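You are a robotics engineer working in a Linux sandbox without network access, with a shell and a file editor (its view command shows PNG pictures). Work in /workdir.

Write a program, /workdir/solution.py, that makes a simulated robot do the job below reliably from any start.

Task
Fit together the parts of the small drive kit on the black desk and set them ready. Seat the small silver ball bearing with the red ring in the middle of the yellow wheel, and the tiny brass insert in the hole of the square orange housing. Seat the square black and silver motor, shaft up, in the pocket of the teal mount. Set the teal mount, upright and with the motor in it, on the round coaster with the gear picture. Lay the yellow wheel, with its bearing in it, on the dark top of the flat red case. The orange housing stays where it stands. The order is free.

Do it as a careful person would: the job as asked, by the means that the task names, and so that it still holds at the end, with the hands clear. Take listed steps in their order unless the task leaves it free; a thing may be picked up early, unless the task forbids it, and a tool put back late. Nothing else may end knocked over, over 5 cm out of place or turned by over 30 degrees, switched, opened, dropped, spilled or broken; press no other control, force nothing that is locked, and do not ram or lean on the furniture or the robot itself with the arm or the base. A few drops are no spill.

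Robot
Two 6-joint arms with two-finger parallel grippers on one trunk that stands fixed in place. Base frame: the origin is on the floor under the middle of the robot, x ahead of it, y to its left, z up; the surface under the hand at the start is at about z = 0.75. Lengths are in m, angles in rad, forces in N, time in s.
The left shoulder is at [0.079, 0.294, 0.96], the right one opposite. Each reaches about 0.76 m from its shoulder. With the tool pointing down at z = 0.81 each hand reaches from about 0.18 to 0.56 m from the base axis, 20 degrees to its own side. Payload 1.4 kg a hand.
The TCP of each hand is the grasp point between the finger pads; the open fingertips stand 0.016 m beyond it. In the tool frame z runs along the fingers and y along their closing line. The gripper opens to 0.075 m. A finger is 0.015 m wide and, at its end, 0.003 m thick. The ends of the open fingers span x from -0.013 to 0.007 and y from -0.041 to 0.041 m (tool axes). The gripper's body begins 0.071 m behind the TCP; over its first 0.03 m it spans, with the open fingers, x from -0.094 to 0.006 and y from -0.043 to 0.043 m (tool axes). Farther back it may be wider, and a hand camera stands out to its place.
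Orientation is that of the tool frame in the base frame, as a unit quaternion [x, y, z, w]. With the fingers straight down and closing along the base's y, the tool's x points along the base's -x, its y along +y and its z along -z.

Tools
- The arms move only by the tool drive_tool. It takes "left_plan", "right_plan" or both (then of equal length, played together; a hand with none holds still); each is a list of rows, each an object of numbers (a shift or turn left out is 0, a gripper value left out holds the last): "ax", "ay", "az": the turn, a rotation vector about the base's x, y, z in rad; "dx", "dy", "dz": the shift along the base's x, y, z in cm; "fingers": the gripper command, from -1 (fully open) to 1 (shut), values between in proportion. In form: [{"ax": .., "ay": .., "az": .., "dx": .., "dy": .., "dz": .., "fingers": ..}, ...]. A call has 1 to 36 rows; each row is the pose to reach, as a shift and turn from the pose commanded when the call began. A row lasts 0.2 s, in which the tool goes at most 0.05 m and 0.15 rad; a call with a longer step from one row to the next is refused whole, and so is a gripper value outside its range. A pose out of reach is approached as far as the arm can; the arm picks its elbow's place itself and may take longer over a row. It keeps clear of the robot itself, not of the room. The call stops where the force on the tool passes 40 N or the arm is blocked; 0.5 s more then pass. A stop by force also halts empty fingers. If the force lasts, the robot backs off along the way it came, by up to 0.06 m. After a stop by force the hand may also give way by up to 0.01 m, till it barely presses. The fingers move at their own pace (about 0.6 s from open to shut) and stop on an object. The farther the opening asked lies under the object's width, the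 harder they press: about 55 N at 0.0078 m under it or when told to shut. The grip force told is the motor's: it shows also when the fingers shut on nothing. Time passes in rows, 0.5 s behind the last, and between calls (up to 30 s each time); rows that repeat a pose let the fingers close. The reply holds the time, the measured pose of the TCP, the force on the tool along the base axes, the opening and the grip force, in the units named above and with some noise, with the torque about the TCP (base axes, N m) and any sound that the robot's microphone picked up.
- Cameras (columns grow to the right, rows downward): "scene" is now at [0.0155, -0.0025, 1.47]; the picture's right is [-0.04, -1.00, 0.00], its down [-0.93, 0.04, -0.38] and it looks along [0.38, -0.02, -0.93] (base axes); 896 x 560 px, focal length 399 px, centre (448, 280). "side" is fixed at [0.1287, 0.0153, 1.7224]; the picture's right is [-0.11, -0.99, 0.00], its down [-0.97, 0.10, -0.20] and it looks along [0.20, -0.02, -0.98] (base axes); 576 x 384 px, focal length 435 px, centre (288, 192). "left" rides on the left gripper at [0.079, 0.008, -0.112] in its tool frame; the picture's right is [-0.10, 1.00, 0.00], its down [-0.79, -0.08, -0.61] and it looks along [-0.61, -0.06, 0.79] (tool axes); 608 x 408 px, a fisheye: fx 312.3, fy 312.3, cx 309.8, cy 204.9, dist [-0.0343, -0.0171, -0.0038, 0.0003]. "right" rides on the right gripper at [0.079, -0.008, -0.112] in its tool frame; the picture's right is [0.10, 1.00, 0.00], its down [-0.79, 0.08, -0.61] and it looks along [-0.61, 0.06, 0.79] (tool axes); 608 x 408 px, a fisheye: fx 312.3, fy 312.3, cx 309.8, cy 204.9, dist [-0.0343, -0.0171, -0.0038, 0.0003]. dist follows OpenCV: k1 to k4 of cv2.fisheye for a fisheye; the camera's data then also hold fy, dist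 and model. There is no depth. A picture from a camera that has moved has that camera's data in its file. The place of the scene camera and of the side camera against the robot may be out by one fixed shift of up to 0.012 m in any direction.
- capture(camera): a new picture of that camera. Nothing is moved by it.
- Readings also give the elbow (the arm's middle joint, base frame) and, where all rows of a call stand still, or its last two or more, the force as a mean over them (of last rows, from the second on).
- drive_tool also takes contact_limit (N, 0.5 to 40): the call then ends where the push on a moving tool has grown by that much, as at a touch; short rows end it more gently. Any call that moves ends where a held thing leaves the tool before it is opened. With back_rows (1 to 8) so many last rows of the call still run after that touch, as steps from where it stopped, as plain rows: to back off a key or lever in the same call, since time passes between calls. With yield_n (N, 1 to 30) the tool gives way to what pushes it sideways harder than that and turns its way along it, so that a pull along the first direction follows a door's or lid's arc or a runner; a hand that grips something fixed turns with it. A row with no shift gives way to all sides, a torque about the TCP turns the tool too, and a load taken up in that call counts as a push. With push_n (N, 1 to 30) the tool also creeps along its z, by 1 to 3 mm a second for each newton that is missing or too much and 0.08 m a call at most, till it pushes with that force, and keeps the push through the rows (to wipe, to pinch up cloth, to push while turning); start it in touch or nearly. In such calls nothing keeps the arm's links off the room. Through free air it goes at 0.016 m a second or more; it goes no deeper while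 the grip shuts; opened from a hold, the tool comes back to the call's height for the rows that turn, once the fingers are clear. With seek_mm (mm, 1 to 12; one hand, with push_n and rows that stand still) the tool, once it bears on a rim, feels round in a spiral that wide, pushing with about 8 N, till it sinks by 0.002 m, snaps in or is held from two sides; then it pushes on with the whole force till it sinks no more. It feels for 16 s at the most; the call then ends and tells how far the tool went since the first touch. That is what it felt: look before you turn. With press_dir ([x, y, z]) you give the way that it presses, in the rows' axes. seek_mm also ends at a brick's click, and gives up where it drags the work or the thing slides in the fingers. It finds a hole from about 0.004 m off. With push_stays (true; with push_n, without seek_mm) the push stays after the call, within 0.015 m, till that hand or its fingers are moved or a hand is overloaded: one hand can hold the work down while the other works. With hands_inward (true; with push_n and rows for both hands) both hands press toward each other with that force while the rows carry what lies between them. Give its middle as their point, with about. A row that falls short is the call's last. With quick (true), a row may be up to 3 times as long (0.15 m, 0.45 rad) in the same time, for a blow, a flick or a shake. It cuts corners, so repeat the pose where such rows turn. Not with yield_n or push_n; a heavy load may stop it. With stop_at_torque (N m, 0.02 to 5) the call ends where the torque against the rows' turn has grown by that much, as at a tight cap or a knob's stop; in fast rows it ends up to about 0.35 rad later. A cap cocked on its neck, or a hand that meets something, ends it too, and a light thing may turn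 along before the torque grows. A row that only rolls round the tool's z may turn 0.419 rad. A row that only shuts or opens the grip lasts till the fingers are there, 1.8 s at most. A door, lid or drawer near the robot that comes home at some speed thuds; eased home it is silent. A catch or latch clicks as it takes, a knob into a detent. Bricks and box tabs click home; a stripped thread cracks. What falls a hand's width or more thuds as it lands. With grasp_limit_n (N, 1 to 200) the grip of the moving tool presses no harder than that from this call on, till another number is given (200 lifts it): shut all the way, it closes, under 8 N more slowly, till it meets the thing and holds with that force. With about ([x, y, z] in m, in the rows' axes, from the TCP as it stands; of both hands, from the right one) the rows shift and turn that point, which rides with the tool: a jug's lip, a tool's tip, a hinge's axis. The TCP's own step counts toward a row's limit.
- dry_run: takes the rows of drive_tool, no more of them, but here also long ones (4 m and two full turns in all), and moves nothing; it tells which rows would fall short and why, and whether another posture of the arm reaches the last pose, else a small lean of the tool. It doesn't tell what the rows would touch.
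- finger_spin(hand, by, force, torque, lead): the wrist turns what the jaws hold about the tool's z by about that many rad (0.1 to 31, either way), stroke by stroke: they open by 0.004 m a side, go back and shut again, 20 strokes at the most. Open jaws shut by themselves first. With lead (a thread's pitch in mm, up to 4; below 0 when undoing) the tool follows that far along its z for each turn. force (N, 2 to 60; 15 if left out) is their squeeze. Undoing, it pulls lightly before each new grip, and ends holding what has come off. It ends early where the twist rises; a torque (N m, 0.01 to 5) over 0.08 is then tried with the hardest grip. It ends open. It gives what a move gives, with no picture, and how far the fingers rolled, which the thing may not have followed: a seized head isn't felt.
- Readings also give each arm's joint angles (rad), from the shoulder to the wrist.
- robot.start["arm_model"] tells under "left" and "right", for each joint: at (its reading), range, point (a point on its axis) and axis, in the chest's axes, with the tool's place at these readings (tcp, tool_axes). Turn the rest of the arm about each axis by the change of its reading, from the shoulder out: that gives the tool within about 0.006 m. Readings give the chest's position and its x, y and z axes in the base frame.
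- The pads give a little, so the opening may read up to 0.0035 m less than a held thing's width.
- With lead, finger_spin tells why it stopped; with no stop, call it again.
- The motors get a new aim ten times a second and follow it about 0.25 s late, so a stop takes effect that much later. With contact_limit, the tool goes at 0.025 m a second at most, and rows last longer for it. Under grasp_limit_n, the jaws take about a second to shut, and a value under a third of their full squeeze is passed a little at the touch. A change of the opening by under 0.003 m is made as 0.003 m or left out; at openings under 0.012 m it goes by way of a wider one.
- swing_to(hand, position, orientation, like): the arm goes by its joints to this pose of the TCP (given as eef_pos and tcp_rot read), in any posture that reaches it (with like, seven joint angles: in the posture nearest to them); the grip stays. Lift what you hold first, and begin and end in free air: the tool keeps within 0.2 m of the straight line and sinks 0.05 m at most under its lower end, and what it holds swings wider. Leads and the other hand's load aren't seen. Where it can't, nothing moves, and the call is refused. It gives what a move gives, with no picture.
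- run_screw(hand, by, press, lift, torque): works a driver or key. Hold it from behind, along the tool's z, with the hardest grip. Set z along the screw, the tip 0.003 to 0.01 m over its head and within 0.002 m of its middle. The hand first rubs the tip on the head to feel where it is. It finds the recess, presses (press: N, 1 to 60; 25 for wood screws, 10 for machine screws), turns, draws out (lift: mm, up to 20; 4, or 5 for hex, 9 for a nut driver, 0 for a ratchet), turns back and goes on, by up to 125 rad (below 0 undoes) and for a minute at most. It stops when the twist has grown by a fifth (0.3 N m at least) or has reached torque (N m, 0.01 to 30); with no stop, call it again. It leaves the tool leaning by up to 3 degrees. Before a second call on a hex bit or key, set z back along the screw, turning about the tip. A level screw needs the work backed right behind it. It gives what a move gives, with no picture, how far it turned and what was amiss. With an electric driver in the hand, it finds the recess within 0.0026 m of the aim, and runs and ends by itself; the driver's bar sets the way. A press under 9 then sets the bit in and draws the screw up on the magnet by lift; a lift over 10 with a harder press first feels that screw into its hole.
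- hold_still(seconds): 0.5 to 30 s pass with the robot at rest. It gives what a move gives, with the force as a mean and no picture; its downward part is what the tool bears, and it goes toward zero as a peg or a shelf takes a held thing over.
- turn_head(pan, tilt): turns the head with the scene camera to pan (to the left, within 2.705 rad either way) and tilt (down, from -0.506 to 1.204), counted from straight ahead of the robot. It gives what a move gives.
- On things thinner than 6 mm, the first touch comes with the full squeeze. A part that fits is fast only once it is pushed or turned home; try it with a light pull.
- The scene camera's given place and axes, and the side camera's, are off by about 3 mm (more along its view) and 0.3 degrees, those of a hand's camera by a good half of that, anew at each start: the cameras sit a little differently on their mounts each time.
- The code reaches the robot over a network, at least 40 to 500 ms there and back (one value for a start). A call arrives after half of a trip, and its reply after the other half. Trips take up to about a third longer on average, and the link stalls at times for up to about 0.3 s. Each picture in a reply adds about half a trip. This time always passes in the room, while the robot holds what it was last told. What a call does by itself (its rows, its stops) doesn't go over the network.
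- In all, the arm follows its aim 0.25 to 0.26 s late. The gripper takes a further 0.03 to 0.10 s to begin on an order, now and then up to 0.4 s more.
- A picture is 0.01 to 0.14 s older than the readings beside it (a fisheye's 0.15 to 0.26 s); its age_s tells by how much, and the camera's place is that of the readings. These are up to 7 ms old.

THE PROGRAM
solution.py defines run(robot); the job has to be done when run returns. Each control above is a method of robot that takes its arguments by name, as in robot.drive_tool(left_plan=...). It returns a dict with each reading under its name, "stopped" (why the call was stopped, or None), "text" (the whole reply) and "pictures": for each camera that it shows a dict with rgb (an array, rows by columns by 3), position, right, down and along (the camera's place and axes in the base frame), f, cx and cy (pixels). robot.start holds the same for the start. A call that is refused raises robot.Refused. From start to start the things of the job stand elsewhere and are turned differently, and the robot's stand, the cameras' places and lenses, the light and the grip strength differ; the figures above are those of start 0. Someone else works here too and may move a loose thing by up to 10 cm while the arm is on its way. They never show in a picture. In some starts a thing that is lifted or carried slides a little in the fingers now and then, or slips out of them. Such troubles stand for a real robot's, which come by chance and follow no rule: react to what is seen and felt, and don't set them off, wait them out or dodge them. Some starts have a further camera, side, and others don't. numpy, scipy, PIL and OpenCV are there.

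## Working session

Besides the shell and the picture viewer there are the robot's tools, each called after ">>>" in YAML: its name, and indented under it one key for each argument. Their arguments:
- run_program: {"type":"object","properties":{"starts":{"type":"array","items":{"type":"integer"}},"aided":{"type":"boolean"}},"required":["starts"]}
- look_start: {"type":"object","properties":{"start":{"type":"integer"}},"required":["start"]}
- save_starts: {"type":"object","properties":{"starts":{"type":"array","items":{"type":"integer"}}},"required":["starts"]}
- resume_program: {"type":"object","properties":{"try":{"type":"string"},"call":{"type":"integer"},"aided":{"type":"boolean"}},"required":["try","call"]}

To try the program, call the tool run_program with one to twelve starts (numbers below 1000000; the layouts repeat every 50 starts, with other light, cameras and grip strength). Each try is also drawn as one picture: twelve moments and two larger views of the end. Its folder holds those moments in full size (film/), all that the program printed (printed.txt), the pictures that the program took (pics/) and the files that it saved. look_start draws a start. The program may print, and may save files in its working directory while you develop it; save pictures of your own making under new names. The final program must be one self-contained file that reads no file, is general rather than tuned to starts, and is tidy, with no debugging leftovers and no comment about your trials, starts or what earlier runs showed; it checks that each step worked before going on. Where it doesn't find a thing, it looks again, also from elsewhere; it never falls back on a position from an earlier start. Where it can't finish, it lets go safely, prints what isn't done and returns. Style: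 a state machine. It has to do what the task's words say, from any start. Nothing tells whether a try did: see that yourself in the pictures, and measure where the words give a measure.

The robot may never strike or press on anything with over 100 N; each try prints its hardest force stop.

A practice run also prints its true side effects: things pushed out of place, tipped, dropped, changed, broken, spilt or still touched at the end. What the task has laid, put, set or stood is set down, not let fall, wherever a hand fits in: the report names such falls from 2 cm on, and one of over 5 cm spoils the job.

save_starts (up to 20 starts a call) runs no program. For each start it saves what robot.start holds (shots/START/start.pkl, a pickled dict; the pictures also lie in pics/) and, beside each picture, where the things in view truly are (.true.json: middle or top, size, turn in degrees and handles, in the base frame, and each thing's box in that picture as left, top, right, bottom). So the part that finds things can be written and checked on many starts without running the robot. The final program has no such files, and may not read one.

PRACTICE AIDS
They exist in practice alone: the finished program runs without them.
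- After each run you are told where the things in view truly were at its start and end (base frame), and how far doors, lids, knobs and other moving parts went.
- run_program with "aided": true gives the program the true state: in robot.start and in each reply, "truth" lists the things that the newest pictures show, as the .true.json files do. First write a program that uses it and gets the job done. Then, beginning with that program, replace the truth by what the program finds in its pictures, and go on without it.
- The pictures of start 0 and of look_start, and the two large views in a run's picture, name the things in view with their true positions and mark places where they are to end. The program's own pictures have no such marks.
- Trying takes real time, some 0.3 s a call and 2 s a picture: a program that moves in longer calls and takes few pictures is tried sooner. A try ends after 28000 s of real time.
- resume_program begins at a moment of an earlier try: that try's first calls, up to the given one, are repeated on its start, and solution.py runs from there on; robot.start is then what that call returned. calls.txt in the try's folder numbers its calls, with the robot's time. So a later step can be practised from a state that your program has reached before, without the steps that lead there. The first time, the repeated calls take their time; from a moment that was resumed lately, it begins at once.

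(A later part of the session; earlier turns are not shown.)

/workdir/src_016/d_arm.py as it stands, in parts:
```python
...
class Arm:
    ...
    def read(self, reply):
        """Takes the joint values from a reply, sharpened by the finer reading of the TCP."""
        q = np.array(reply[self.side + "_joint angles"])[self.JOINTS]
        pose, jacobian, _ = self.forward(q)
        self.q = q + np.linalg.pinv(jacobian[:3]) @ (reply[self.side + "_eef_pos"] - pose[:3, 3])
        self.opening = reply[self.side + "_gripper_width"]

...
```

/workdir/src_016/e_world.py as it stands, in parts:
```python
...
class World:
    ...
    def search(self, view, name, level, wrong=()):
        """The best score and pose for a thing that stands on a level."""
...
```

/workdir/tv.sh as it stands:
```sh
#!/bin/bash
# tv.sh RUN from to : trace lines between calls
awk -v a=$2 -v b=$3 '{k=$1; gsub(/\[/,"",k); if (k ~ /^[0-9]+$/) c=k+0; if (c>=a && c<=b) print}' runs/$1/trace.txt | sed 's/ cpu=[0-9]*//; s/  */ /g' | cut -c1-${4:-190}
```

```bash
cd /workdir && ./tv.sh 017_start13 46 110 230
```

```text
 46 scene coa mou whe hou ins cas mot bea
[46 t=86] choose insert
[46 t=86] approach bearing left tilt 0 head -30 cost 0.17 -> wheel
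 47 follow n13 err [-1.2 -1.3 -1.3] went [68.6 -214.4 -126.7] F[-1.1 1.1 1.8] w 74.9
 48 left coa mou whe hou ins !MOT bea | tip-p [0.9 -0.4 92.9] fs [-1.1 0.2 -2.0]
 49 grip [42.0] went [-0.4 0.3 -0.4] F[1.1 -0.1 1.3] w 41.9
 50 follow n6 err [-0.5 0.2 -0.7] went [-0.5 0.7 -56.4] F[0.0 -1.7 1.1] w 41.9
 51 left mou whe hou ins bea | tip-p [-0.0 -0.2 35.5] fs [-1.1 0.2 -2.0]
 52 follow n4 err [-0.3 0.0 0.2] went [-0.2 0.2 -21.3] F[-0.3 -0.2 2.3] w 41.9
 53 left mou whe hou ins bea | tip-p [-0.2 0.3 14.2] fs [-1.1 0.2 -2.0]
 54 follow n3 err [0.1 1.1 0.7] went [0.2 0.7 -9.7] F[0.6 -0.7 2.2] w 41.9
 55 left mou hou ins bea | tip-p [-0.2 0.5 4.1] fs [-1.1 0.2 -2.0]
[55 t=102] grasp bearing
 56 grip [0.0] went [-1.9 0.3 -2.3] F[-0.6 0.2 1.2] w 20.2
 57 left mou hou ins bea | p-h [-74.7 37.4 -0.1] lean [0.0 0.0] in [-0.3 -0.2 17.7] w 20.2 TRUE [-74.3 37.5 0.5]
 58 follow n5 err [2.5 -0.4 0.9] went [2.5 -0.4 14.9] F[2.3 -1.7 -2.4] w 20.2
[58 t=108] carry bearing
 59 left mou hou ins bea | p-h [-72.7 37.8 14.6] lean [-0.0 -0.1] in [-0.2 -0.2 17.6] w 20.2 TRUE [-72.0 37.7 14.5]
 60 scene coa mou whe hou ins mot
 61 follow n4 err [-0.0 0.1 -0.4] went [0.0 0.1 15.0] F[2.3 -1.0 -3.3] w 20.2
 62 follow n8 err [0.4 0.0 -0.5] went [43.1 -69.3 -0.0] F[-3.3 2.3 0.2] w 20.2
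[62 t=115] align bearing
 63 left coa mou whe hou ins cas bea | p-h [0.2 1.4 29.5] lean [-0.1 -0.1] in [-0.2 -0.2 17.6] w 20.2 TRUE [0.4 1.4 29.5]
 64 follow n3 err [-2.4 0.5 -1.1] went [-3.3 -0.6 -8.8] F[-0.5 1.4 1.1] w 20.2
 65 left mou whe hou ins cas bea | p-h [-2.5 -0.9 20.6] lean [0.4 -0.2] in [-0.2 -0.1 17.5] w 20.2 TRUE [-2.6 -1.5 20.5]
 66 follow n3 err [2.1 -0.4 0.2] went [4.7 -1.0 0.9] F[-5.1 2.2 1.4] w 20.2
 67 left mou whe hou ins cas bea | p-h [2.2 -0.9 21.7] lean [-0.2 0.0] in [-0.2 -0.1 17.5] w 20.2 TRUE [1.9 -1.2 21.5]
 68 follow n3 err [0.7 -1.5 0.6] went [-0.6 0.4 0.1] F[2.6 -1.4 -0.9] w 20.2
 69 left mou whe hou ins cas bea | p-h [0.9 -1.1 21.3] lean [0.1 0.0] in [-0.1 -0.1 17.5] w 20.2 TRUE [1.0 -1.7 21.5]
[69 t=123] lower bearing
 70 follow n5 err [-1.0 -0.4 0.6] went [-1.2 1.0 -6.2] F[0.2 -0.5 1.1] w 20.2
 71 nudge [-0.0 -0.0 -2.5] went [0.0 0.1 -0.7] F[-0.5 0.2 2.8] w 20.2
 72 nudge [-0.0 -0.0 -2.5] went [0.1 -0.1 -0.2] F[-1.0 0.5 3.2] w 20.2
 73 left mou whe hou ins cas bea | p-h [-0.2 -1.1 14.9] lean [-0.1 0.1] in [-0.1 -0.1 17.5] w 20.2 TRUE [-0.4 -1.4 14.5]
 74 follow n3 err [-1.0 1.0 -1.9] went [-1.0 1.0 8.1] F[-0.3 0.2 -0.9] w 20.2
[74 t=132] align bearing
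 75 left mou whe hou ins cas bea | p-h [-2.3 -0.3 23.6] lean [0.5 0.2] in [0.6 -0.1 16.4] w 20.2 TRUE [-1.7 -1.0 22.5]
 76 follow n3 err [1.6 -0.4 0.2] went [4.0 -1.1 -1.2] F[-3.4 1.6 0.1] w 20.2
 77 left coa mou whe hou ins cas bea | p-h [1.6 0.8 22.7] lean [-0.3 -0.2] in [0.6 -0.1 16.4] w 20.2 TRUE [2.2 0.1 21.5]
 78 follow n3 err [-1.4 1.1 0.1] went [-3.0 1.5 -1.7] F[-1.2 1.3 0.8] w 20.2
 79 left mou whe hou ins cas bea | p-h [-1.2 0.5 20.8] lean [0.1 0.2] in [0.5 -0.0 16.4] w 20.2 TRUE [0.0 0.0 19.5]
[79 t=138] lower bearing
 80 follow n5 err [0.6 -0.7 1.2] went [1.6 -1.5 -5.2] F[-0.3 0.5 1.7] w 20.2
 81 nudge [-0.0 -0.0 -2.5] went [0.2 0.2 -0.1] F[-1.8 0.5 3.2] w 20.2
 82 nudge [-0.0 -0.0 -2.5] went [-0.0 -0.1 -0.2] F[-2.4 1.4 5.1] w 20.2
 83 left mou whe hou ins cas bea | p-h [0.5 0.7 15.9] lean [-0.2 0.0] in [0.5 -0.1 16.4] w 20.2 TRUE [0.9 0.5 14.5]
 84 follow n3 err [-0.3 0.6 -1.2] went [-0.3 0.6 8.8] F[0.7 -0.2 -2.5] w 20.2
[84 t=147] align bearing
 85 left coa mou whe hou ins cas bea | p-h [0.1 1.4 23.9] lean [0.3 -0.3] in [0.6 -0.1 16.4] w 20.2 TRUE [0.9 0.5 22.5]
 86 follow n3 err [0.6 0.7 1.0] went [-0.2 -0.3 -1.2] F[3.1 -0.6 -1.0] w 20.2
 87 left mou whe hou ins cas bea | p-h [-0.4 1.2 22.7] lean [0.4 -0.1] in [0.6 -0.0 16.4] w 20.2 TRUE [0.4 1.4 21.5]
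[87 t=150] lower bearing
 88 follow n6 err [-2.1 0.7 1.1] went [-2.5 -0.4 -7.1] F[-1.4 2.9 3.1] w 20.2
 89 nudge [-0.0 -0.0 -2.5] went [0.0 -0.0 -0.1] F[-1.7 1.6 2.7] w 20.5
 90 nudge [-0.0 -0.0 -2.5] went [-0.0 0.0 -0.2] F[-2.0 1.4 4.9] w 20.5
 91 left mou whe hou ins cas bea | p-h [-1.9 0.6 16.0] lean [0.4 0.0] in [0.6 -0.1 16.4] w 20.5 TRUE [-1.4 0.4 14.5]
 92 follow n3 err [0.3 -1.0 -1.2] went [0.3 -1.0 8.8] F[0.1 -0.2 -1.8] w 20.5
[92 t=159] align bearing
 93 left coa mou whe hou ins cas bea | p-h [-0.6 -0.3 23.9] lean [0.1 0.0] in [0.6 -0.1 16.5] w 20.5 TRUE [0.9 0.5 22.5]
 94 follow n3 err [0.7 -0.6 0.4] went [1.8 -0.9 -2.2] F[-2.5 2.0 0.0] w 20.5
 95 left coa mou whe hou ins cas bea | p-h [1.2 -0.4 22.0] lean [-0.1 0.1] in [0.6 -0.1 16.5] w 20.5 TRUE [2.2 0.2 20.5]
[95 t=162] lower bearing
 96 follow n5 err [0.5 -0.3 1.9] went [0.1 0.3 -5.6] F[-1.0 0.7 3.5] w 20.5
 97 nudge [-0.0 -0.0 -3.0] went [-0.3 -0.6 0.1] F[2.9 -1.7 4.0] w 20.5
 98 nudge [-0.0 -0.0 -3.1] went [0.5 0.8 -0.5] F[-0.1 -0.6 6.1] w 20.5
 99 left mou whe hou ins cas bea | p-h [1.3 -0.5 16.7] lean [-0.6 0.1] in [0.6 -0.1 16.5] w 20.5 TRUE [2.2 0.2 15.5]
 100 follow n3 err [-0.9 0.2 -1.7] went [-0.9 0.2 8.3] F[0.2 0.4 -2.4] w 20.5
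[100 t=171] align bearing
 101 left coa mou whe hou ins cas bea | p-h [1.1 -0.5 23.2] lean [-0.3 0.1] in [0.1 -0.1 17.2] w 20.5 TRUE [1.4 -0.4 22.5]
 102 follow n3 err [1.2 -1.2 0.9] went [0.7 -0.1 -0.7] F[-2.5 1.4 0.9] w 20.5
 103 left coa mou whe hou ins cas bea | p-h [1.9 -0.5 22.9] lean [-0.3 0.1] in [0.1 -0.1 17.2] w 20.5 TRUE [2.2 0.2 22.5]
 104 follow n3 err [-0.0 -0.5 -0.6] went [-1.3 1.0 -2.5] F[-1.6 0.2 1.9] w 20.5
 105 left mou whe hou ins cas bea | p-h [0.3 0.2 20.6] lean [-0.2 -0.3] in [0.1 -0.1 17.1] w 20.5 TRUE [0.9 0.5 20.5]
[105 t=177] lower bearing
 106 follow n5 err [-1.1 1.3 0.8] went [-1.4 1.2 -5.3] F[-1.9 0.9 2.2] w 20.5
 107 nudge [-0.0 -0.0 -2.5] went [0.1 -0.1 -0.1] F[-2.9 0.6 2.9] w 20.5
 108 nudge [-0.0 -0.0 -2.5] went [0.1 0.1 -0.2] F[-1.6 -0.2 6.0] w 20.5
 109 left mou whe hou ins cas bea | p-h [-1.5 -0.5 15.3] lean [0.1 0.2] in [0.1 -0.1 17.1] w 20.5 TRUE [-0.9 -0.5 14.5]
 110 follow n3 err [0.1 0.3 -1.8] went [0.0 0.3 8.2] F[-0.3 -0.5 -2.2] w 20.5
[110 t=186] align bearing
```

```bash
cd /workdir && ./tv.sh 017_start15 50 205 230 | grep -v -E "follow|nudge|align" 
```

```text
 54 left coa whe bea | tip-p [0.2 4.8 37.3] fs [1.8 -0.7 -2.3]
 56 left coa whe bea | tip-p [-0.4 0.5 15.5] fs [1.8 -0.7 -2.3]
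 63 left coa whe bea | tip-p [0.5 0.4 3.7] fs [1.8 -0.7 -2.3]
[63 t=92] grasp bearing
 64 grip [0.0] went [-1.8 1.0 -3.6] F[2.6 -2.1 0.1] w 20.5
 65 left coa whe bea | p-h [10.8 98.9 -0.1] lean [0.1 -0.1] in [1.8 -0.1 16.1] w 20.5 TRUE [10.5 98.8 0.5]
[66 t=96] carry bearing
 67 left coa whe bea | p-h [10.4 97.2 8.7] lean [0.1 0.6] in [1.8 -0.1 16.1] w 20.5 TRUE [10.6 96.6 8.5]
 68 scene mou whe hou ins mot
 73 left whe hou ins bea | p-h [0.4 -3.2 29.7] lean [-0.3 -0.4] in [1.7 -0.1 16.0] w 20.5 TRUE [0.7 -3.1 29.5]
 75 left mou whe hou ins bea | p-h [-1.0 0.1 24.0] lean [0.4 -0.2] in [1.8 -0.1 16.1] w 20.5 TRUE [-1.4 0.4 24.5]
 77 left mou whe hou ins bea | p-h [0.3 0.1 22.3] lean [0.2 -0.3] in [1.8 -0.1 16.1] w 20.5 TRUE [0.0 0.0 22.5]
[77 t=110] lower bearing
 82 left mou whe hou ins bea | p-h [0.2 0.3 15.0] lean [-0.2 -0.3] in [1.8 -0.1 16.1] w 20.5 TRUE [0.0 0.0 15.5]
 84 left mou whe hou ins bea | p-h [-1.4 0.5 21.2] lean [0.4 -0.3] in [2.4 0.0 15.1] w 20.5 TRUE [0.0 0.0 20.5]
[84 t=118] lower bearing
 88 left mou whe hou ins bea | p-h [2.3 -1.0 16.4] lean [-0.7 0.2] in [2.3 0.0 15.1] w 20.5 TRUE [3.2 -1.6 15.5]
 90 left mou whe hou ins bea | p-h [2.0 -1.0 23.3] lean [-0.7 0.3] in [2.1 -0.0 15.6] w 20.5 TRUE [2.7 -0.7 22.5]
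 92 left mou whe hou ins bea | p-h [1.2 0.2 23.7] lean [-0.5 0.1] in [2.0 -0.0 15.6] w 20.5 TRUE [2.2 0.1 23.5]
 94 left mou whe hou ins bea | p-h [-0.0 1.4 22.5] lean [-0.1 -0.2] in [2.1 -0.0 15.6] w 20.5 TRUE [0.4 1.4 22.5]
[94 t=128] lower bearing
 98 left mou whe hou ins bea | p-h [-0.1 0.5 15.7] lean [-0.4 0.1] in [2.0 -0.0 15.6] w 20.5 TRUE [0.0 0.0 15.5]
 100 left mou whe hou ins bea | p-h [-2.2 0.8 21.9] lean [0.3 -0.1] in [2.2 -0.0 15.4] w 20.5 TRUE [-1.4 0.4 21.5]
 102 left mou whe hou ins bea | p-h [0.7 0.4 23.0] lean [-0.3 0.1] in [2.2 -0.0 15.4] w 20.5 TRUE [2.2 0.1 22.5]
 104 left mou whe hou ins bea | p-h [-0.7 0.4 20.0] lean [-0.0 0.0] in [2.1 -0.0 15.5] w 20.5 TRUE [0.0 0.0 19.5]
[104 t=138] lower bearing
 109 left mou whe hou ins bea | p-h [-0.1 0.4 15.9] lean [-0.3 0.0] in [2.1 -0.0 15.5] w 20.5 TRUE [0.0 0.0 15.5]
 111 left whe hou ins bea | p-h [-2.0 0.4 20.4] lean [0.4 -0.0] in [2.1 0.0 15.5] w 20.5 TRUE [-0.9 -0.5 19.5]
 113 left mou whe hou ins bea | p-h [0.7 -0.1 21.9] lean [0.2 -0.0] in [2.1 0.0 15.5] w 20.5 TRUE [1.4 -0.4 21.5]
[113 t=147] lower bearing
 117 left mou whe hou ins bea | p-h [-0.1 -0.1 15.9] lean [-0.5 0.1] in [2.1 0.0 15.5] w 20.5 TRUE [0.5 -0.9 15.5]
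 119 left whe hou ins bea | p-h [-0.8 0.1 23.9] lean [0.1 -0.1] in [2.2 0.0 15.5] w 20.5 TRUE [0.0 0.0 22.5]
 121 left mou whe hou ins bea | p-h [-0.5 -0.5 22.2] lean [0.1 0.0] in [2.2 0.0 15.5] w 20.5 TRUE [0.5 -0.9 21.5]
[121 t=155] lower bearing
 125 left whe hou ins bea | p-h [0.2 -0.2 16.1] lean [-0.4 0.1] in [2.1 0.0 15.5] w 20.5 TRUE [0.5 -0.9 15.5]
 127 left whe hou ins bea | p-h [-0.4 -0.3 23.2] lean [0.1 0.0] in [2.2 0.0 15.6] w 20.5 TRUE [0.5 -0.9 22.5]
 129 left whe hou ins bea | p-h [-1.3 -0.4 20.7] lean [-0.1 0.0] in [2.1 0.0 15.6] w 20.5 TRUE [-0.9 -0.5 19.5]
[129 t=163] lower bearing
 133 left mou whe hou ins bea | p-h [-0.6 -0.7 16.0] lean [-0.4 0.1] in [2.1 0.0 15.5] w 20.5 TRUE [-0.4 -1.4 15.5]
 135 left whe hou ins bea | p-h [-3.1 -0.4 22.6] lean [0.4 0.0] in [2.1 0.0 15.6] w 20.5 TRUE [-2.6 -1.5 21.5]
 137 left mou whe hou ins bea | p-h [1.7 -0.5 23.6] lean [-0.6 0.2] in [2.1 0.0 15.5] w 20.5 TRUE [1.9 -1.2 23.5]
 139 left mou whe hou ins bea | p-h [1.1 -0.3 23.6] lean [-0.5 0.1] in [2.1 0.0 15.5] w 20.5 TRUE [1.9 -1.2 22.5]
 141 left mou whe hou ins bea | p-h [0.2 0.7 22.0] lean [-0.0 -0.2] in [2.1 0.0 15.6] w 20.5 TRUE [0.9 0.5 21.5]
[141 t=174] lower bearing
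 145 left mou whe hou ins bea | p-h [-0.3 -0.1 15.8] lean [-0.2 0.1] in [2.1 0.0 15.6] w 20.5 TRUE [0.5 -0.9 15.5]
 147 left whe hou ins bea | p-h [-0.9 0.1 22.2] lean [0.3 -0.0] in [2.2 0.0 15.4] w 20.5 TRUE [0.0 0.0 21.5]
[147 t=181] lower bearing
 152 left mou whe hou ins bea | p-h [0.8 -0.2 15.9] lean [-0.3 0.1] in [2.1 0.0 15.4] w 20.5 TRUE [1.4 -0.4 15.5]
 154 left whe hou ins bea | p-h [-1.5 0.1 22.3] lean [0.3 0.0] in [2.2 0.0 15.4] w 20.5 TRUE [-0.9 -0.5 20.5]
[154 t=188] lower bearing
 158 left whe hou ins bea | p-h [0.1 0.1 16.1] lean [-0.5 0.2] in [2.2 0.0 15.4] w 20.5 TRUE [0.0 0.0 15.5]
 160 left whe hou ins bea | p-h [-0.2 0.2 23.6] lean [0.1 0.2] in [2.1 0.0 15.6] w 20.5 TRUE [0.0 0.0 22.5]
 162 left mou whe hou ins bea | p-h [0.3 0.2 22.5] lean [0.0 -0.1] in [2.1 0.0 15.6] w 20.5 TRUE [0.9 0.5 21.5]
[162 t=196] lower bearing
 166 left mou whe hou ins bea | p-h [0.7 0.4 15.9] lean [-0.7 -0.1] in [2.0 0.0 15.6] w 20.5 TRUE [0.9 0.5 15.5]
 168 left whe hou ins bea | p-h [-1.6 0.5 21.8] lean [-0.2 -0.2] in [2.1 0.0 15.5] w 20.5 TRUE [0.0 0.0 20.5]
[168 t=202] lower bearing
 173 left mou whe hou ins bea | p-h [1.1 -0.6 16.1] lean [-0.8 0.3] in [2.1 0.0 15.5] w 20.5 TRUE [1.9 -1.2 15.5]
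[174 t=210] put_down bearing
[174 t=210] carry bearing
 175 left mou whe hou ins bea
 176 scene coa mou hou ins mot
 179 left whe hou ins cas bea
 181 left whe cas bea
 183 left whe cas bea
[183 t=219] lower bearing
[184 t=221] release bearing
 187 grip [34.0] went [1.4 -1.3 -0.4] F[-0.5 1.1 4.6] w 33.4
[188 t=226] check bearing
 189 left whe hou cas !BEA
 192 left whe hou ins cas mot !BEA
 194 left coa whe hou cas !BEA
[194 t=235] seek bearing
 195 grip [75.0] went [-0.1 0.0 -0.0] F[3.6 -3.2 -0.4] w 75.0
 196 grip [75.0] went [0.0 -0.0 0.1] F[3.2 -3.1 -0.2] w 75.0
 197 left coa whe hou cas
 search bearing 0.11 [326.3 114.2 750.0] true [231.0 59.0 3.0]
 199 left whe hou ins cas mot
 search bearing 0.17 [244.5 120.6 750.0] true [231.0 59.0 3.0]
[199 t=241] survey bearing
 201 scene coa mou whe hou ins cas mot
 search bearing 0.29 [707.6 -160.3 750.0] true [231.0 59.0 3.0]
[201 t=245] look_around bearing
 202 side coa mou whe hou ins cas mot
 search bearing 0.20 [654.0 -304.8 750.0] true [231.0 59.0 3.0]
 204 scene coa mou whe hou ins cas mot
 search bearing 0.30 [704.0 -160.0 750.0] true [231.0 59.0 3.0]
```

```bash
cd /workdir && cat > g1.py <<'E'
import glob,re,sys
for d in sorted(glob.glob('runs/01[67]_start*')):
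    L=open(d+'/trace.txt').read().split('\n'); out=[]
    for i,l in enumerate(L):
        if '] grasp ' in l:
            p=l.split()[-1]; j=i-1
            while 'follow' not in L[j] and 'nudge' not in L[j]: j-=1
            prev=L[j].split()[1][0]+re.search(r'went \[(.*?)\]',L[j]).group(1).split()[2]
            tp=re.search(r'tip-p \[(.*?)\]',L[i-1]); w=re.search(r'went \[(.*?)\]',L[i+1]).group(1).split()
            m=re.search(r' in \[(.*?)\]',L[i+2])
            out.append(f'{p[:3]} {prev:>6} tip{tp.group(1).split()[2] if tp else "?":>5} dz{w[2]:>5}')
    print(d[5:].replace('_start',' '),' | '.join(out))
E
python g1.py
```

```text
016 10 ins f-12.4 tip  4.4 dz -0.1 | bea  f-1.9 tip  2.6 dz  0.4 | mot  f-4.5 tip 21.6 dz  0.1 | whe  f-1.6 tip  7.7 dz -0.9 | mou f-23.7 tip 11.7 dz -2.1
016 11 ins  f-9.7 tip  6.2 dz -0.1 | bea  f-9.8 tip  3.7 dz -0.4 | mot f-20.7 tip 23.1 dz -1.2 | whe   f0.4 tip  7.5 dz -0.0 | mou   n0.3 tip 11.8 dz -0.3
016 8 ins f-13.2 tip  3.9 dz -0.7 | bea  n-0.9 tip  4.4 dz -0.5 | mot f-22.8 tip 22.6 dz -0.9 | whe f-18.6 tip  6.8 dz -0.3 | mou f-22.3 tip 10.6 dz -0.5
016 9 ins   f1.1 tip  3.9 dz  0.0 | bea f-10.7 tip  4.4 dz -0.4 | mot f-21.6 tip 23.3 dz -0.2 | whe f-19.6 tip  7.2 dz  0.0 | mou f-23.1 tip  9.6 dz -1.7
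017 12 ins f-11.8 tip  4.8 dz -0.5 | bea  f-6.0 tip  5.4 dz -1.9 | mot f-22.5 tip 23.0 dz -0.5 | whe   f0.5 tip  6.7 dz  0.1 | mou f-23.1 tip 11.7 dz -0.2
017 13 ins f-12.9 tip  4.9 dz -1.9 | bea  f-9.7 tip  4.1 dz -2.3 | bea   f1.6 tip  3.4 dz  1.2 | whe f-18.2 tip  5.9 dz -1.3 | mou f-24.3 tip    ? dz -0.5
017 14 ins  f-0.5 tip  3.3 dz -0.0 | bea  f-8.7 tip  4.2 dz -1.3 | mot  n-1.4 tip 22.7 dz  0.0 | whe   f2.0 tip  6.7 dz  1.0 | mou f-24.4 tip 11.9 dz  0.1 | mou f-22.7 tip 11.6 dz -0.8
017 15 ins f-13.5 tip  5.1 dz -0.2 | bea  n-0.9 tip  3.7 dz -3.6 | mot   f1.8 tip 22.5 dz  0.1 | mou f-22.1 tip 12.0 dz -0.2
017 16 ins  n-0.4 tip  4.5 dz  0.1 | bea  f-9.6 tip  3.3 dz -0.4 | mot   f1.0 tip 24.0 dz -0.1 | whe   f1.9 tip  7.6 dz -0.0 | mou   f1.7 tip 10.8 dz -0.0 | mou  f-1.3 tip  9.8 dz  0.4
017 17 ins  f-0.6 tip  3.4 dz -0.1 | bea f-10.6 tip  3.5 dz -0.1 | mot f-23.2 tip 23.4 dz  0.1 | whe   f2.0 tip  7.8 dz  1.4 | mou   f1.5 tip  9.2 dz -0.1
017 18 ins  n-0.8 tip  8.1 dz -1.0 | ins  f-1.8 tip  2.8 dz  2.5 | bea   f1.9 tip  5.0 dz -0.1 | mot   f1.5 tip 22.3 dz -0.3 | whe f-19.3 tip  7.5 dz -0.5 | mou   f1.7 tip 11.0 dz  0.1
017 19 ins  n-1.9 tip  4.1 dz -2.9 | bea  f-8.8 tip  4.1 dz -0.7 | mot   f3.6 tip 24.0 dz  1.0 | whe f-19.2 tip  8.4 dz -0.0 | mou   f0.6 tip 11.3 dz -0.0
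017 20 ins  n-0.0 tip  5.2 dz -0.2 | bea f-11.6 tip  4.5 dz -2.4 | bea f-10.6 tip  3.5 dz -1.1 | mot f-22.8 tip 23.0 dz -1.7 | whe f-18.6 tip  6.1 dz -0.9 | mou  f-1.0 tip 11.3 dz -0.1
017 21 ins   f0.9 tip  4.5 dz  0.0 | mot f-24.1 tip 22.6 dz -1.2 | mou f-23.8 tip 10.8 dz -0.3 | whe f-17.8 tip    ? dz -0.8
017 22 ins f-15.3 tip  3.9 dz  0.2 | bea   f2.4 tip  4.9 dz  0.8 | mot f-21.8 tip 22.5 dz -0.2 | whe f-15.9 tip  8.3 dz -1.1 | mou f-21.8 tip 12.4 dz -0.8
017 23 ins   f0.3 tip  3.3 dz -0.0 | bea f-11.2 tip  3.3 dz -0.5 | mot f-22.1 tip 23.1 dz -0.7 | whe  f-1.3 tip  6.4 dz  0.5 | mou f-22.6 tip 12.1 dz -0.5
```

```bash
cd /workdir && ./tv.sh 017_start15 54 65 230; ./tv.sh 017_start20 43 75 230;  ./tv.sh 017_start13 0 6 230; cat replay.py
```

```text
 54 left coa whe bea | tip-p [0.2 4.8 37.3] fs [1.8 -0.7 -2.3]
 55 follow n4 err [0.1 0.1 0.8] went [-3.9 2.6 -22.5] F[0.1 -0.5 1.4] w 42.0
 56 left coa whe bea | tip-p [-0.4 0.5 15.5] fs [1.8 -0.7 -2.3]
 57 follow n3 err [-1.3 0.6 -1.4] went [-1.9 0.4 -13.1] F[-4.2 4.5 -0.2] w 42.0
 58 follow n3 err [1.4 -1.5 0.8] went [3.3 -2.3 2.7] F[-0.5 -0.4 -1.2] w 42.0
 59 follow n3 err [-1.4 1.0 -3.2] went [-3.6 3.1 -4.5] F[7.7 -5.2 -1.6] w 42.0
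 60 follow n3 err [1.3 -2.2 4.2] went [3.4 -3.7 8.7] F[-1.6 0.5 -0.9] w 42.0
 61 follow n3 err [1.3 -0.7 1.6] went [-0.7 2.5 -4.2] F[3.5 -3.1 -0.3] w 42.0
 62 nudge [-0.0 -0.0 -1.3] went [-0.1 -0.1 -0.9] F[3.6 -3.3 0.7] w 42.0
 63 left coa whe bea | tip-p [0.5 0.4 3.7] fs [1.8 -0.7 -2.3]
[63 t=92] grasp bearing
 64 grip [0.0] went [-1.8 1.0 -3.6] F[2.6 -2.1 0.1] w 20.5
 65 left coa whe bea | p-h [10.8 98.9 -0.1] lean [0.1 -0.1] in [1.8 -0.1 16.1] w 20.5 TRUE [10.5 98.8 0.5]
 43 scene coa mou whe hou ins cas mot bea
[43 t=65] choose insert
[43 t=65] approach bearing left tilt -10 head 90 cost 0.53 -> wheel
 44 follow n29 err [0.7 0.4 -2.0] went [304.7 -315.8 -120.8] F[0.7 -1.2 0.9] w 74.8
 45 left coa hou ins cas bea | tip-p [-2.0 0.5 91.2] fs [-1.0 1.2 0.4]
 46 grip [42.0] went [-1.0 -0.2 0.1] F[-5.5 1.8 -0.3] w 41.7
 47 follow n6 err [0.9 -0.4 2.3] went [2.4 -0.5 -51.0] F[-0.2 0.5 1.5] w 41.7
 48 left coa whe hou ins bea | tip-p [-3.0 -1.2 40.3] fs [-1.0 1.2 0.4]
 49 follow n4 err [0.3 0.1 1.4] went [-0.9 0.8 -23.9] F[3.1 -0.6 0.5] w 41.7
 50 left coa whe hou ins bea | tip-p [-2.7 0.1 16.0] fs [-1.0 1.2 0.4]
 51 follow n3 err [-0.9 -0.4 -0.4] went [-0.8 0.0 -11.6] F[-3.0 0.6 0.6] w 41.7
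 52 left coa whe hou ins bea | tip-p [-2.6 0.8 4.5] fs [-1.0 1.2 0.4]
[52 t=80] grasp bearing
 53 grip [0.0] went [1.6 -0.4 -2.4] F[-0.9 0.1 1.3] w 20.4
 54 left coa whe hou bea | p-h [-95.8 -115.9 -0.2] lean [0.0 -0.2] in [-1.4 -0.2 17.6] w 20.4 TRUE [-95.7 -115.5 0.5]
 55 follow n5 err [-1.8 0.0 -5.1] went [-1.8 0.0 8.9] F[0.8 0.8 -1.2] w 20.4
[55 t=84] carry bearing
 56 left coa whe hou ins bea | p-h [-95.5 -113.7 8.0] lean [0.0 -0.8] in [-1.4 -0.2 17.6] w 20.4 TRUE [-95.6 -113.5 8.5]
 57 scene coa mou whe hou ins cas mot
 58 follow n4 err [0.7 0.1 0.8] went [0.7 0.1 22.7] F[0.3 -0.6 -1.5] w 20.4
 59 follow n33 err [-0.0 -0.6 -0.8] went [-113.9 98.4 -2.9] F[6.2 -2.6 -1.3] w 20.4
[59 t=94] align bearing
 60 left mou whe hou ins mot bea | p-h [3.3 -2.8 29.7] lean [0.1 0.2] in [-1.4 -0.2 17.6] w 20.4 TRUE [3.9 -3.1 29.5]
 61 follow n3 err [-0.4 0.4 -0.1] went [-2.9 3.9 -6.7] F[5.5 -2.2 -0.6] w 20.4
 62 left mou whe hou ins mot bea | p-h [-0.3 0.3 23.2] lean [-0.0 0.2] in [-1.4 -0.1 17.5] w 20.4 TRUE [0.0 0.0 22.5]
 63 follow n3 err [-0.7 0.8 0.9] went [-0.5 0.5 -2.1] F[1.5 0.0 0.1] w 20.4
 64 left mou whe hou ins mot bea | p-h [-0.8 1.0 21.5] lean [-0.1 -0.1] in [-1.5 -0.1 17.5] w 20.4 TRUE [-1.2 0.7 21.5]
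[64 t=97] lower bearing
 65 follow n5 err [1.1 -1.1 1.6] went [1.6 -2.3 -5.4] F[-1.7 0.9 1.5] w 20.4
 66 nudge [-0.0 -0.0 -2.6] went [-0.1 -0.3 -0.3] F[-2.9 -0.2 3.4] w 20.4
 67 nudge [-0.0 -0.0 -2.5] went [0.2 0.3 -0.1] F[-0.9 0.9 3.0] w 20.4
 68 left mou whe hou ins mot bea | p-h [1.8 0.7 15.7] lean [-0.4 -0.0] in [-1.5 -0.1 17.5] w 20.4 TRUE [1.9 0.5 15.5]
 69 follow n3 err [0.9 -0.3 0.1] went [0.9 -0.3 10.1] F[5.7 -1.9 -0.9] w 20.4
[69 t=103] align bearing
 70 left mou whe hou ins mot bea | p-h [2.4 0.5 25.3] lean [-0.3 -0.0] in [-1.3 -0.1 17.3] w 20.4 TRUE [1.9 0.5 24.5]
 71 follow n3 err [-0.0 -0.5 -1.1] went [-3.0 -0.5 -4.1] F[2.1 0.1 -0.9] w 20.4
 72 left mou whe hou ins mot bea | p-h [-0.3 -0.3 21.4] lean [-0.3 -0.1] in [-1.3 -0.1 17.3] w 20.4 TRUE [-1.0 -0.2 20.5]
[72 t=105] lower bearing
 73 follow n5 err [0.7 -0.3 1.7] went [0.5 -0.2 -5.2] F[-5.1 2.3 0.8] w 20.4
 74 nudge [-0.0 -0.0 -2.7] went [0.2 0.2 -0.5] F[-1.3 0.4 1.9] w 20.4
 75 nudge [-0.0 -0.0 -2.5] went [-0.0 0.2 -0.2] F[-2.4 0.6 2.6] w 20.4
[0 t=0] begin 
 2 follow n10 err [-1.5 1.3 0.1] went [-48.8 160.0 -21.2] F[2.8 1.4 1.0] w 74.9
 3 follow n17 err [-1.2 -0.8 0.2] went [-19.6 -369.8 12.8] F[3.8 -0.6 1.3] w 74.9
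 4 scene 
 search coaster 0.93 [436.0 20.1 750.0] true [433.0 11.0 754.0]
 search mount 0.87 [273.9 16.2 750.0] true [274.0 9.0 762.0]
 search mount 0.02 [503.1 5.6 758.0] true [274.0 9.0 762.0]
 search wheel 0.87 [369.8 137.8 750.0] true [370.0 127.0 758.0]
 search housing 0.87 [275.8 134.3 750.0] true [275.0 125.0 762.0]
 search case 0.84 [542.8 204.6 750.0] true [537.0 193.0 760.0]
 search motor 0.44 [672.8 132.3 750.0] true [272.0 -175.0 780.0]
 search bearing 0.76 [326.0 209.9 750.0] true [325.0 197.0 753.0]
 search insert 0.85 [454.0 181.5 750.0] true [451.0 170.0 754.0]
 4 scene coa mou whe hou cas bea ins
 4 left coa mou whe hou cas bea ins
 4 right coa mou whe hou bea ins
[4 t=9] look_around 
 5 side coa mou whe hou cas bea ins
 search motor 0.48 [249.7 -24.2 750.0] true [272.0 -175.0 780.0]
 5 side coa mou whe hou cas mot bea ins
[6 t=15] choose 
[6 t=15] approach insert left tilt 0 head 15 cost 0.69 -> housing
"""replay.py RUNDIR [verbosity] [from call] [to call]: replays a logged run through the run's own solution.py (or --new: prog.py)"""
import sys,pickle,cv2,numpy as np,types,time
from instr import _instrument,_TN as TN
np.set_printoptions(precision=1,suppress=True,linewidth=220)
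class End(BaseException): pass
class Fake:
    class Refused(Exception): pass
    def __init__(s,d):
        s.log=pickle.load(open(d+'/log.pkl','rb')); s.k=0; s.truth={}; s.start=s.un(s.log[0][2]); s.last=s.start; s.stop=10**9; s.hook=None
    def un(s,o):
        o=dict(o)
        if o.get('pictures'): o['pictures']={c:dict(p,rgb=cv2.imdecode(p['rgb'],1)) for c,p in o['pictures'].items()}
        for t in o.get('truth',[]): s.truth[t['name']]=t
        return o
    def __getattr__(s,n):
        def f(**kw):
            s.k+=1
            if s.k>=len(s.log) or s.k>s.stop: raise End()
            m,_,o=s.log[s.k]
            if m!=n: print('DIVERGED',s.k,m,n); raise End()
            if 'refused' in o: print('REFUSED',o['refused']); raise s.Refused(o['refused'])
            if n!='capture': s.last=o
            return s.un(o)
        return f
def module(d,new=False):
    src=open('prog.py' if new else d+'/solution.py').read().split('#DEVTAIL')[0]
    M=types.ModuleType('M'); sys.modules['M']=M; exec(compile(src,'prog.py' if new else d+'/solution.py','exec'),M.__dict__); return M
def overlay(M,W,v,z=2):
    im=cv2.resize(v.rgb[...,::-1].astype(np.uint8),None,fx=z,fy=z,interpolation=cv2.INTER_CUBIC)
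    for n in W.known():
        o=W.outline(v,n)
        if len(o.index)<2: continue
        off,st=v.edges(M.SHAPES[n],o,2)
        for u,a,b in zip(o.pixels,off,st): cv2.circle(im,tuple(np.rint(((u+.5)*z-.5)*8).astype(int)),9,(0,255,0) if b>0 and abs(a)<.8 else (255,0,255),-1,cv2.LINE_AA,3)
    return im
def replay(d,verb=1,a=0,b=10**9,new=False,onlook=None):
    M=module(d,new); F=Fake(d); F.stop=b; J=M.Job(F)
    def say(l,*x):
        if verb>=l and F.k>=a: print(*x)
    _instrument(M.__dict__,J,F,say,onlook)
    try: J.run()
    except End: pass
    return M,J,F
if __name__=='__main__':
    A=[x for x in sys.argv[1:] if x!='--new']
    replay(A[0],*map(int,A[1:]),new='--new' in sys.argv)
```

```bash
cd /workdir && export OMP_NUM_THREADS=1 OPENBLAS_NUM_THREADS=1 && cat pic.py show.py; ./tv.sh 017_start13 250 290 200 | grep -v -E "follow|nudge"; timeout 200 python pic.py 017_start13:4,5
```

```text
"""pic.py RUN:k,k.. RUN:k ... [cols]: raw pictures from logs"""
import sys; from replay import *; from z import *
ims=[]; cols=3
for a in sys.argv[1:]:
    if ':' not in a: cols=int(a); continue
    d,ks=a.split(':'); F=Fake('runs/'+d)
    for k in map(int,ks.split(',')):
        for c,p in F.un(F.log[k][2])['pictures'].items():
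            im=np.ascontiguousarray(p['rgb'][...,::-1])
            if c=='scene': im=im[90:90+340,200:200+506]
            im=cv2.resize(im,(608,408)); cv2.putText(im,f'{d[-8:]} {k}',(4,18),0,.6,(255,255,255),1); ims.append(im)
grid(ims,min(cols,len(ims)),'v/a.png')
"""show.py RUNDIR calls,.. [radius] [--new] [--raw]: crops round the fingertips with the fitted model"""
import sys; from replay import *; from z import *
A=[x for x in sys.argv[1:] if not x.startswith('--')]
ks=[int(x) for x in A[1].split(',')]; r=int(A[2]) if len(A)>2 else 70; ims={}
def on(M,J,F,s,v):
    if F.k in ks:
        z=1 if r==0 else 3
        im=overlay(M,J.world,v,z) if '--raw' not in sys.argv else cv2.resize(v.rgb[...,::-1].astype(np.uint8),None,fx=z,fy=z,interpolation=cv2.INTER_CUBIC)
        if r:
            c=v.project(M.mapped(J.world.pose(v.camera),M.TIP)[0] if v.camera in M.SIDES else J.world.pose(J.step.part)[:3,3])*z; im=cv2.copyMakeBorder(im,600,600,600,600,0); x,y=int(c[0])+600,int(c[1])+600
            im=cv2.resize(im[y-r*z:y+r*z,x-r*z:x+r*z],(450,450),interpolation=cv2.INTER_AREA)
        else: im=cv2.resize(im,(608,408))
        cv2.putText(im,str(F.k),(4,18),0,.6,(255,255,255),1); ims[F.k]=im
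replay(A[0],-1,0,max(ks),'--new' in sys.argv,on)
grid(list(ims.values()),min(len(ims),4 if r else 3),'v/a.png')
 252 left coa mou hou ins cas whe bea | p-h [1.9 3.8 20.0] lean [1.0 0.9] tip-p [7.5 -64.9 75.3] TRUE [2.0 2.4 20.0]
[252 t=422] survey wheel
 254 scene coa mou hou ins cas whe !BEA mot
[254 t=428] choose wheel
[254 t=428] approach mount left tilt 0 head 295 cost 0.25 -> None
 256 left coa mou !MOT
 257 grip [75.0] went [-0.0 -0.1 0.0] F[-2.0 3.6 -0.1] w 74.9
 259 left coa mou !MOT
 261 left coa mou !MOT
 263 left coa mou !MOT
[263 t=445] grasp mount
 264 grip [0.0] went [-0.1 0.5 -0.5] F[-0.8 -0.5 1.9] w 55.0
 265 left coa !MOT mou
[266 t=451] carry mount
 267 left coa !MOT mou
 268 scene cas whe !BEA mot
[269 t=456] align mount
 270 left coa !MOT mou
 272 left coa !MOT mou
 274 left coa !MOT mou
[274 t=461] lower mount
[275 t=464] release mount
 278 grip [68.0] went [-0.3 1.0 0.8] F[-2.3 3.5 0.4] w 68.2
[279 t=471] check mount
 280 left coa mou !MOT
 283 left coa mou cas whe
[283 t=479] survey mount
 285 scene coa mou hou ins cas whe !BEA mot
[285 t=486] choose mount
[285 t=486] report motor
```

View /workdir/v/a.png

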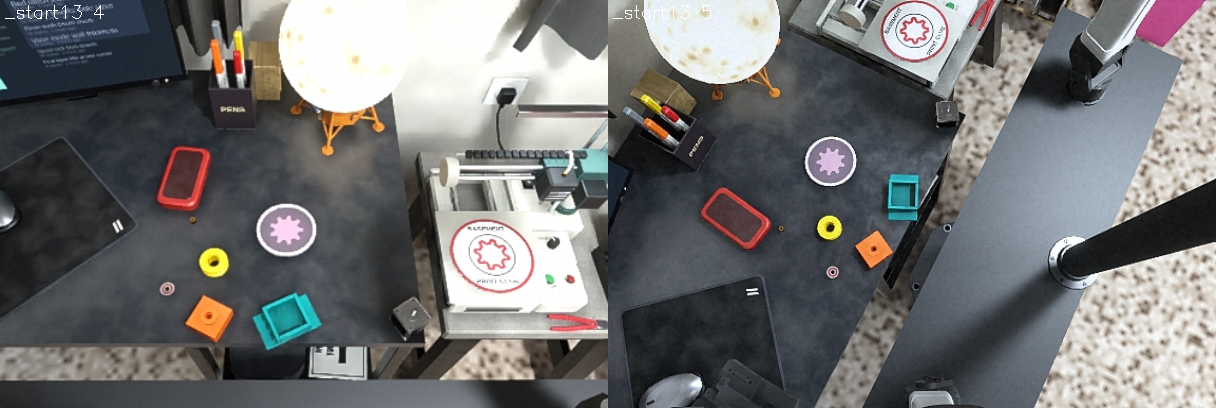

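```bash
cd /workdir && ./tv.sh 017_start18 4 103 200 | grep -v -E "follow|align|search (coa|mou|whe|hou|cas|mot|bea)"
```

```text
 4 scene 
 search insert 0.75 [631.1 51.7 750.0]
 4 scene coa mou whe hou cas mot bea ins
 4 left mou whe hou cas mot bea ins
 4 right coa mou whe ins
[4 t=10] choose 
[4 t=10] approach insert left tilt 38 head 0 cost 0.99 -> housing
 6 left cas ins | tip-p [3.7 -6.7 95.9] fs [-1.1 0.9 -0.8]
 7 grip [29.0] went [-2.2 1.0 -9.4] F[-5.2 3.0 -0.7] w 29.6
 10 nudge [-0.0 -0.0 -4.9] went [1.2 0.1 -5.0] F[2.1 -1.9 2.2] w 29.6
 11 left coa cas ins | tip-p [6.0 -3.4 42.4] fs [-1.1 0.9 -0.8]
 14 nudge [-0.0 -0.0 -3.5] went [0.2 -0.1 0.0] F[-0.2 -0.8 -0.1] w 29.6
 15 nudge [-0.0 -0.0 -3.5] went [0.8 -0.4 0.1] F[0.0 -0.5 0.3] w 29.6
 18 left coa cas ins | tip-p [1.5 1.1 15.4] fs [-1.1 0.9 -0.8]
 21 left coa cas | tip-p [3.9 1.0 9.0] fs [-1.1 0.9 -0.8]
 22 nudge [-0.0 -0.0 -1.6] went [-0.6 0.1 -0.8] F[-1.3 -0.1 1.6] w 29.6
 23 left coa cas ins | tip-p [3.2 1.3 8.1] fs [-1.1 0.9 -0.8]
[23 t=39] grasp insert
 24 grip [0.0] went [-0.3 0.4 -1.0] F[-7.2 3.7 1.7] w 7.6
 25 left coa cas | p-h [213.6 -26.5 -0.1] lean [0.0 -0.0] in [8.1 -0.0 19.8] w 7.6 TRUE [215.1 -26.2 0.5]
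[26 t=43] carry insert
 27 left coa cas | p-h [211.3 -25.2 6.2] lean [0.7 -0.4] in [8.1 -0.0 19.8] w 7.6 TRUE [213.1 -25.2 6.5]
 28 scene coa mou whe hou mot
 32 left coa mou whe hou cas bea | p-h [-1.7 6.3 41.1] lean [-0.4 0.2] in [8.1 -0.0 19.8] w 7.6 TRUE [-1.2 6.2 41.5]
 34 left coa mou whe hou cas bea | p-h [-0.1 -0.7 34.8] lean [-0.1 0.3] in [8.1 -0.0 19.8] w 7.6 TRUE [0.5 -0.9 34.5]
 36 left coa mou whe hou cas bea | p-h [0.9 -0.4 30.7] lean [-0.4 0.0] in [8.1 -0.0 19.8] w 7.6 TRUE [1.4 -0.4 30.5]
 38 left coa mou whe hou cas bea | p-h [0.9 -0.7 28.8] lean [-0.0 0.2] in [8.1 -0.0 19.8] w 7.6 TRUE [1.4 -0.4 28.5]
[38 t=59] lower insert
 40 nudge [-0.0 -0.0 -2.5] went [0.4 -0.3 -1.4] F[0.2 -0.4 2.0] w 7.6
 41 nudge [-0.0 -0.0 -2.5] went [1.1 -0.6 -1.2] F[-0.8 0.4 2.9] w 7.6
 42 left coa mou whe hou cas bea | p-h [1.0 -0.1 19.9] lean [-0.4 0.1] in [8.1 -0.0 19.8] w 7.6 TRUE [1.4 -0.4 20.5]
[42 t=64] release insert
 43 nudge [-0.0 -0.0 -3.9] went [3.4 -1.7 -0.3] F[-0.2 0.2 4.6] w 7.6
 44 nudge [-0.0 -0.0 -3.5] went [3.7 -2.3 0.1] F[-2.0 1.3 5.0] w 7.6
 45 grip [21.0] went [-1.1 0.4 -0.7] F[-0.1 0.8 4.2] w 21.6
[46 t=70] check insert
 47 left coa mou whe hou cas bea | p-h [8.2 -0.3 20.0] lean [-0.0 0.0] tip-p [2.3 -0.0 24.4] TRUE [1.4 -0.4 19.5]
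 50 left coa mou whe !HOU ins cas mot bea | p-h [7.7 -5.3 20.4] lean [1.1 -0.8] tip-p [32.1 -1.8 76.5] TRUE [1.0 -1.0 19.5]
 52 left coa mou !HOU ins cas mot bea | p-h [8.0 5.5 19.8] lean [1.7 0.6] tip-p [30.8 -7.8 72.3] TRUE [1.3 0.6 19.5]
[52 t=82] survey insert
 54 scene coa mou whe hou ins cas mot bea
[54 t=87] choose insert
[54 t=87] approach insert left tilt 0 head -30 cost 0.86 -> housing
 56 left coa mou whe hou ins bea | p-h [9.6 -0.6 19.6] lean [2.3 -0.7] tip-p [0.5 -0.2 94.9] TRUE [1.4 -0.4 19.5]
 57 grip [29.0] went [2.1 -1.3 -1.1] F[-2.6 1.8 -0.2] w 29.2
 59 left coa mou whe hou ins cas bea | p-h [9.6 -0.5 19.5] lean [2.1 -0.6] tip-p [1.5 -0.6 39.5] TRUE [1.4 -0.4 19.5]
 62 left mou whe hou ins cas bea | p-h [9.6 -0.5 19.5] lean [2.2 -0.6] tip-p [1.9 -0.4 16.4] TRUE [1.4 -0.4 19.5]
 69 left mou whe hou ins cas bea | p-h [9.6 -0.5 19.6] lean [2.0 -0.7] tip-p [1.2 -0.3 5.4] TRUE [1.4 -0.4 19.5]
 70 nudge [-0.0 -0.0 -1.4] went [0.1 0.0 -0.1] F[0.2 -0.2 -1.6] w 29.2
 71 nudge [-0.0 -0.0 -1.3] went [0.3 0.1 -0.0] F[1.9 -1.9 -1.2] w 29.2
 76 left mou whe !HOU ins cas bea | p-h [9.7 -0.6 19.6] lean [1.7 -0.5] tip-p [-0.1 0.9 2.8] TRUE [1.4 -0.4 19.5]
[76 t=119] grasp insert
 77 grip [0.0] went [0.8 -0.6 2.5] F[3.1 -1.9 0.1] w 7.6
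 78 left mou whe !HOU cas bea ins | p-h [9.3 0.5 19.7] lean [1.7 -0.7] in [2.7 0.5 21.4] w 7.6 TRUE [0.9 0.5 20.5]
[79 t=123] carry insert
 80 left mou whe !HOU cas bea ins | p-h [8.3 0.5 31.0] lean [2.4 -0.6] in [2.8 0.4 21.4] w 7.6 TRUE [0.0 0.0 31.5]
 81 scene coa mou mot
 84 left mou whe !HOU cas bea ins | p-h [-0.1 0.5 38.5] lean [0.2 -0.2] in [2.8 0.3 21.5] w 7.6 TRUE [-8.1 0.1 39.5]
[84 t=127] seek_host insert
 84 left mou whe hou cas bea ins | p-h [-8.8 0.4 38.5] lean [0.4 -0.1] in [2.8 0.3 21.5] w 7.6 TRUE [-8.1 0.1 39.5]
[84 t=127] carry insert
 85 left mou whe hou cas bea ins | p-h [-8.8 0.4 38.4] lean [0.6 -0.1] in [2.9 0.3 21.5] w 7.6 TRUE [-8.1 0.1 39.5]
 86 scene coa mou hou mot
 88 left mou whe hou cas mot bea | p-h [0.8 0.0 40.5] lean [-0.1 0.0] in [2.9 0.3 21.5] w 7.6 TRUE [1.4 -0.4 41.5]
 90 left mou whe hou cas mot bea ins | p-h [1.0 -0.0 30.0] lean [-0.1 0.1] in [2.9 0.2 21.6] w 7.6 TRUE [1.4 -0.4 30.5]
[90 t=132] lower insert
 92 nudge [-0.0 -0.0 -2.8] went [-0.1 -0.4 -3.1] F[0.0 -1.2 1.3] w 7.6
 93 left mou whe hou cas mot bea ins | p-h [0.8 -0.0 21.0] lean [0.0 -0.0] in [2.8 0.3 21.6] w 7.6 TRUE [0.9 0.5 21.5]
[93 t=136] release insert
 94 nudge [-0.0 -0.0 -5.0] went [0.3 0.3 -1.9] F[0.8 -0.6 4.4] w 7.6
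 95 nudge [-0.0 -0.0 -3.1] went [0.1 0.0 -0.2] F[-0.1 0.4 4.9] w 7.6
 96 grip [21.0] went [0.9 -0.6 -1.9] F[0.4 -0.4 3.3] w 21.6
[97 t=143] check insert
 98 left mou whe hou ins cas mot bea | p-h [2.0 0.0 18.2] lean [0.2 -1.3] tip-p [-0.5 -0.2 19.8] TRUE [1.4 -0.4 19.5]
 101 left coa mou whe hou ins cas mot bea | p-h [1.1 0.1 19.7] lean [0.2 -0.7] tip-p [17.0 81.7 77.3] TRUE [1.4 -0.3 19.5]
[101 t=148] survey insert
 103 scene coa mou whe hou ins cas mot bea
[103 t=153] choose insert
[103 t=153] approach bearing left tilt 8 head 0 cost 0.35 -> wheel
```

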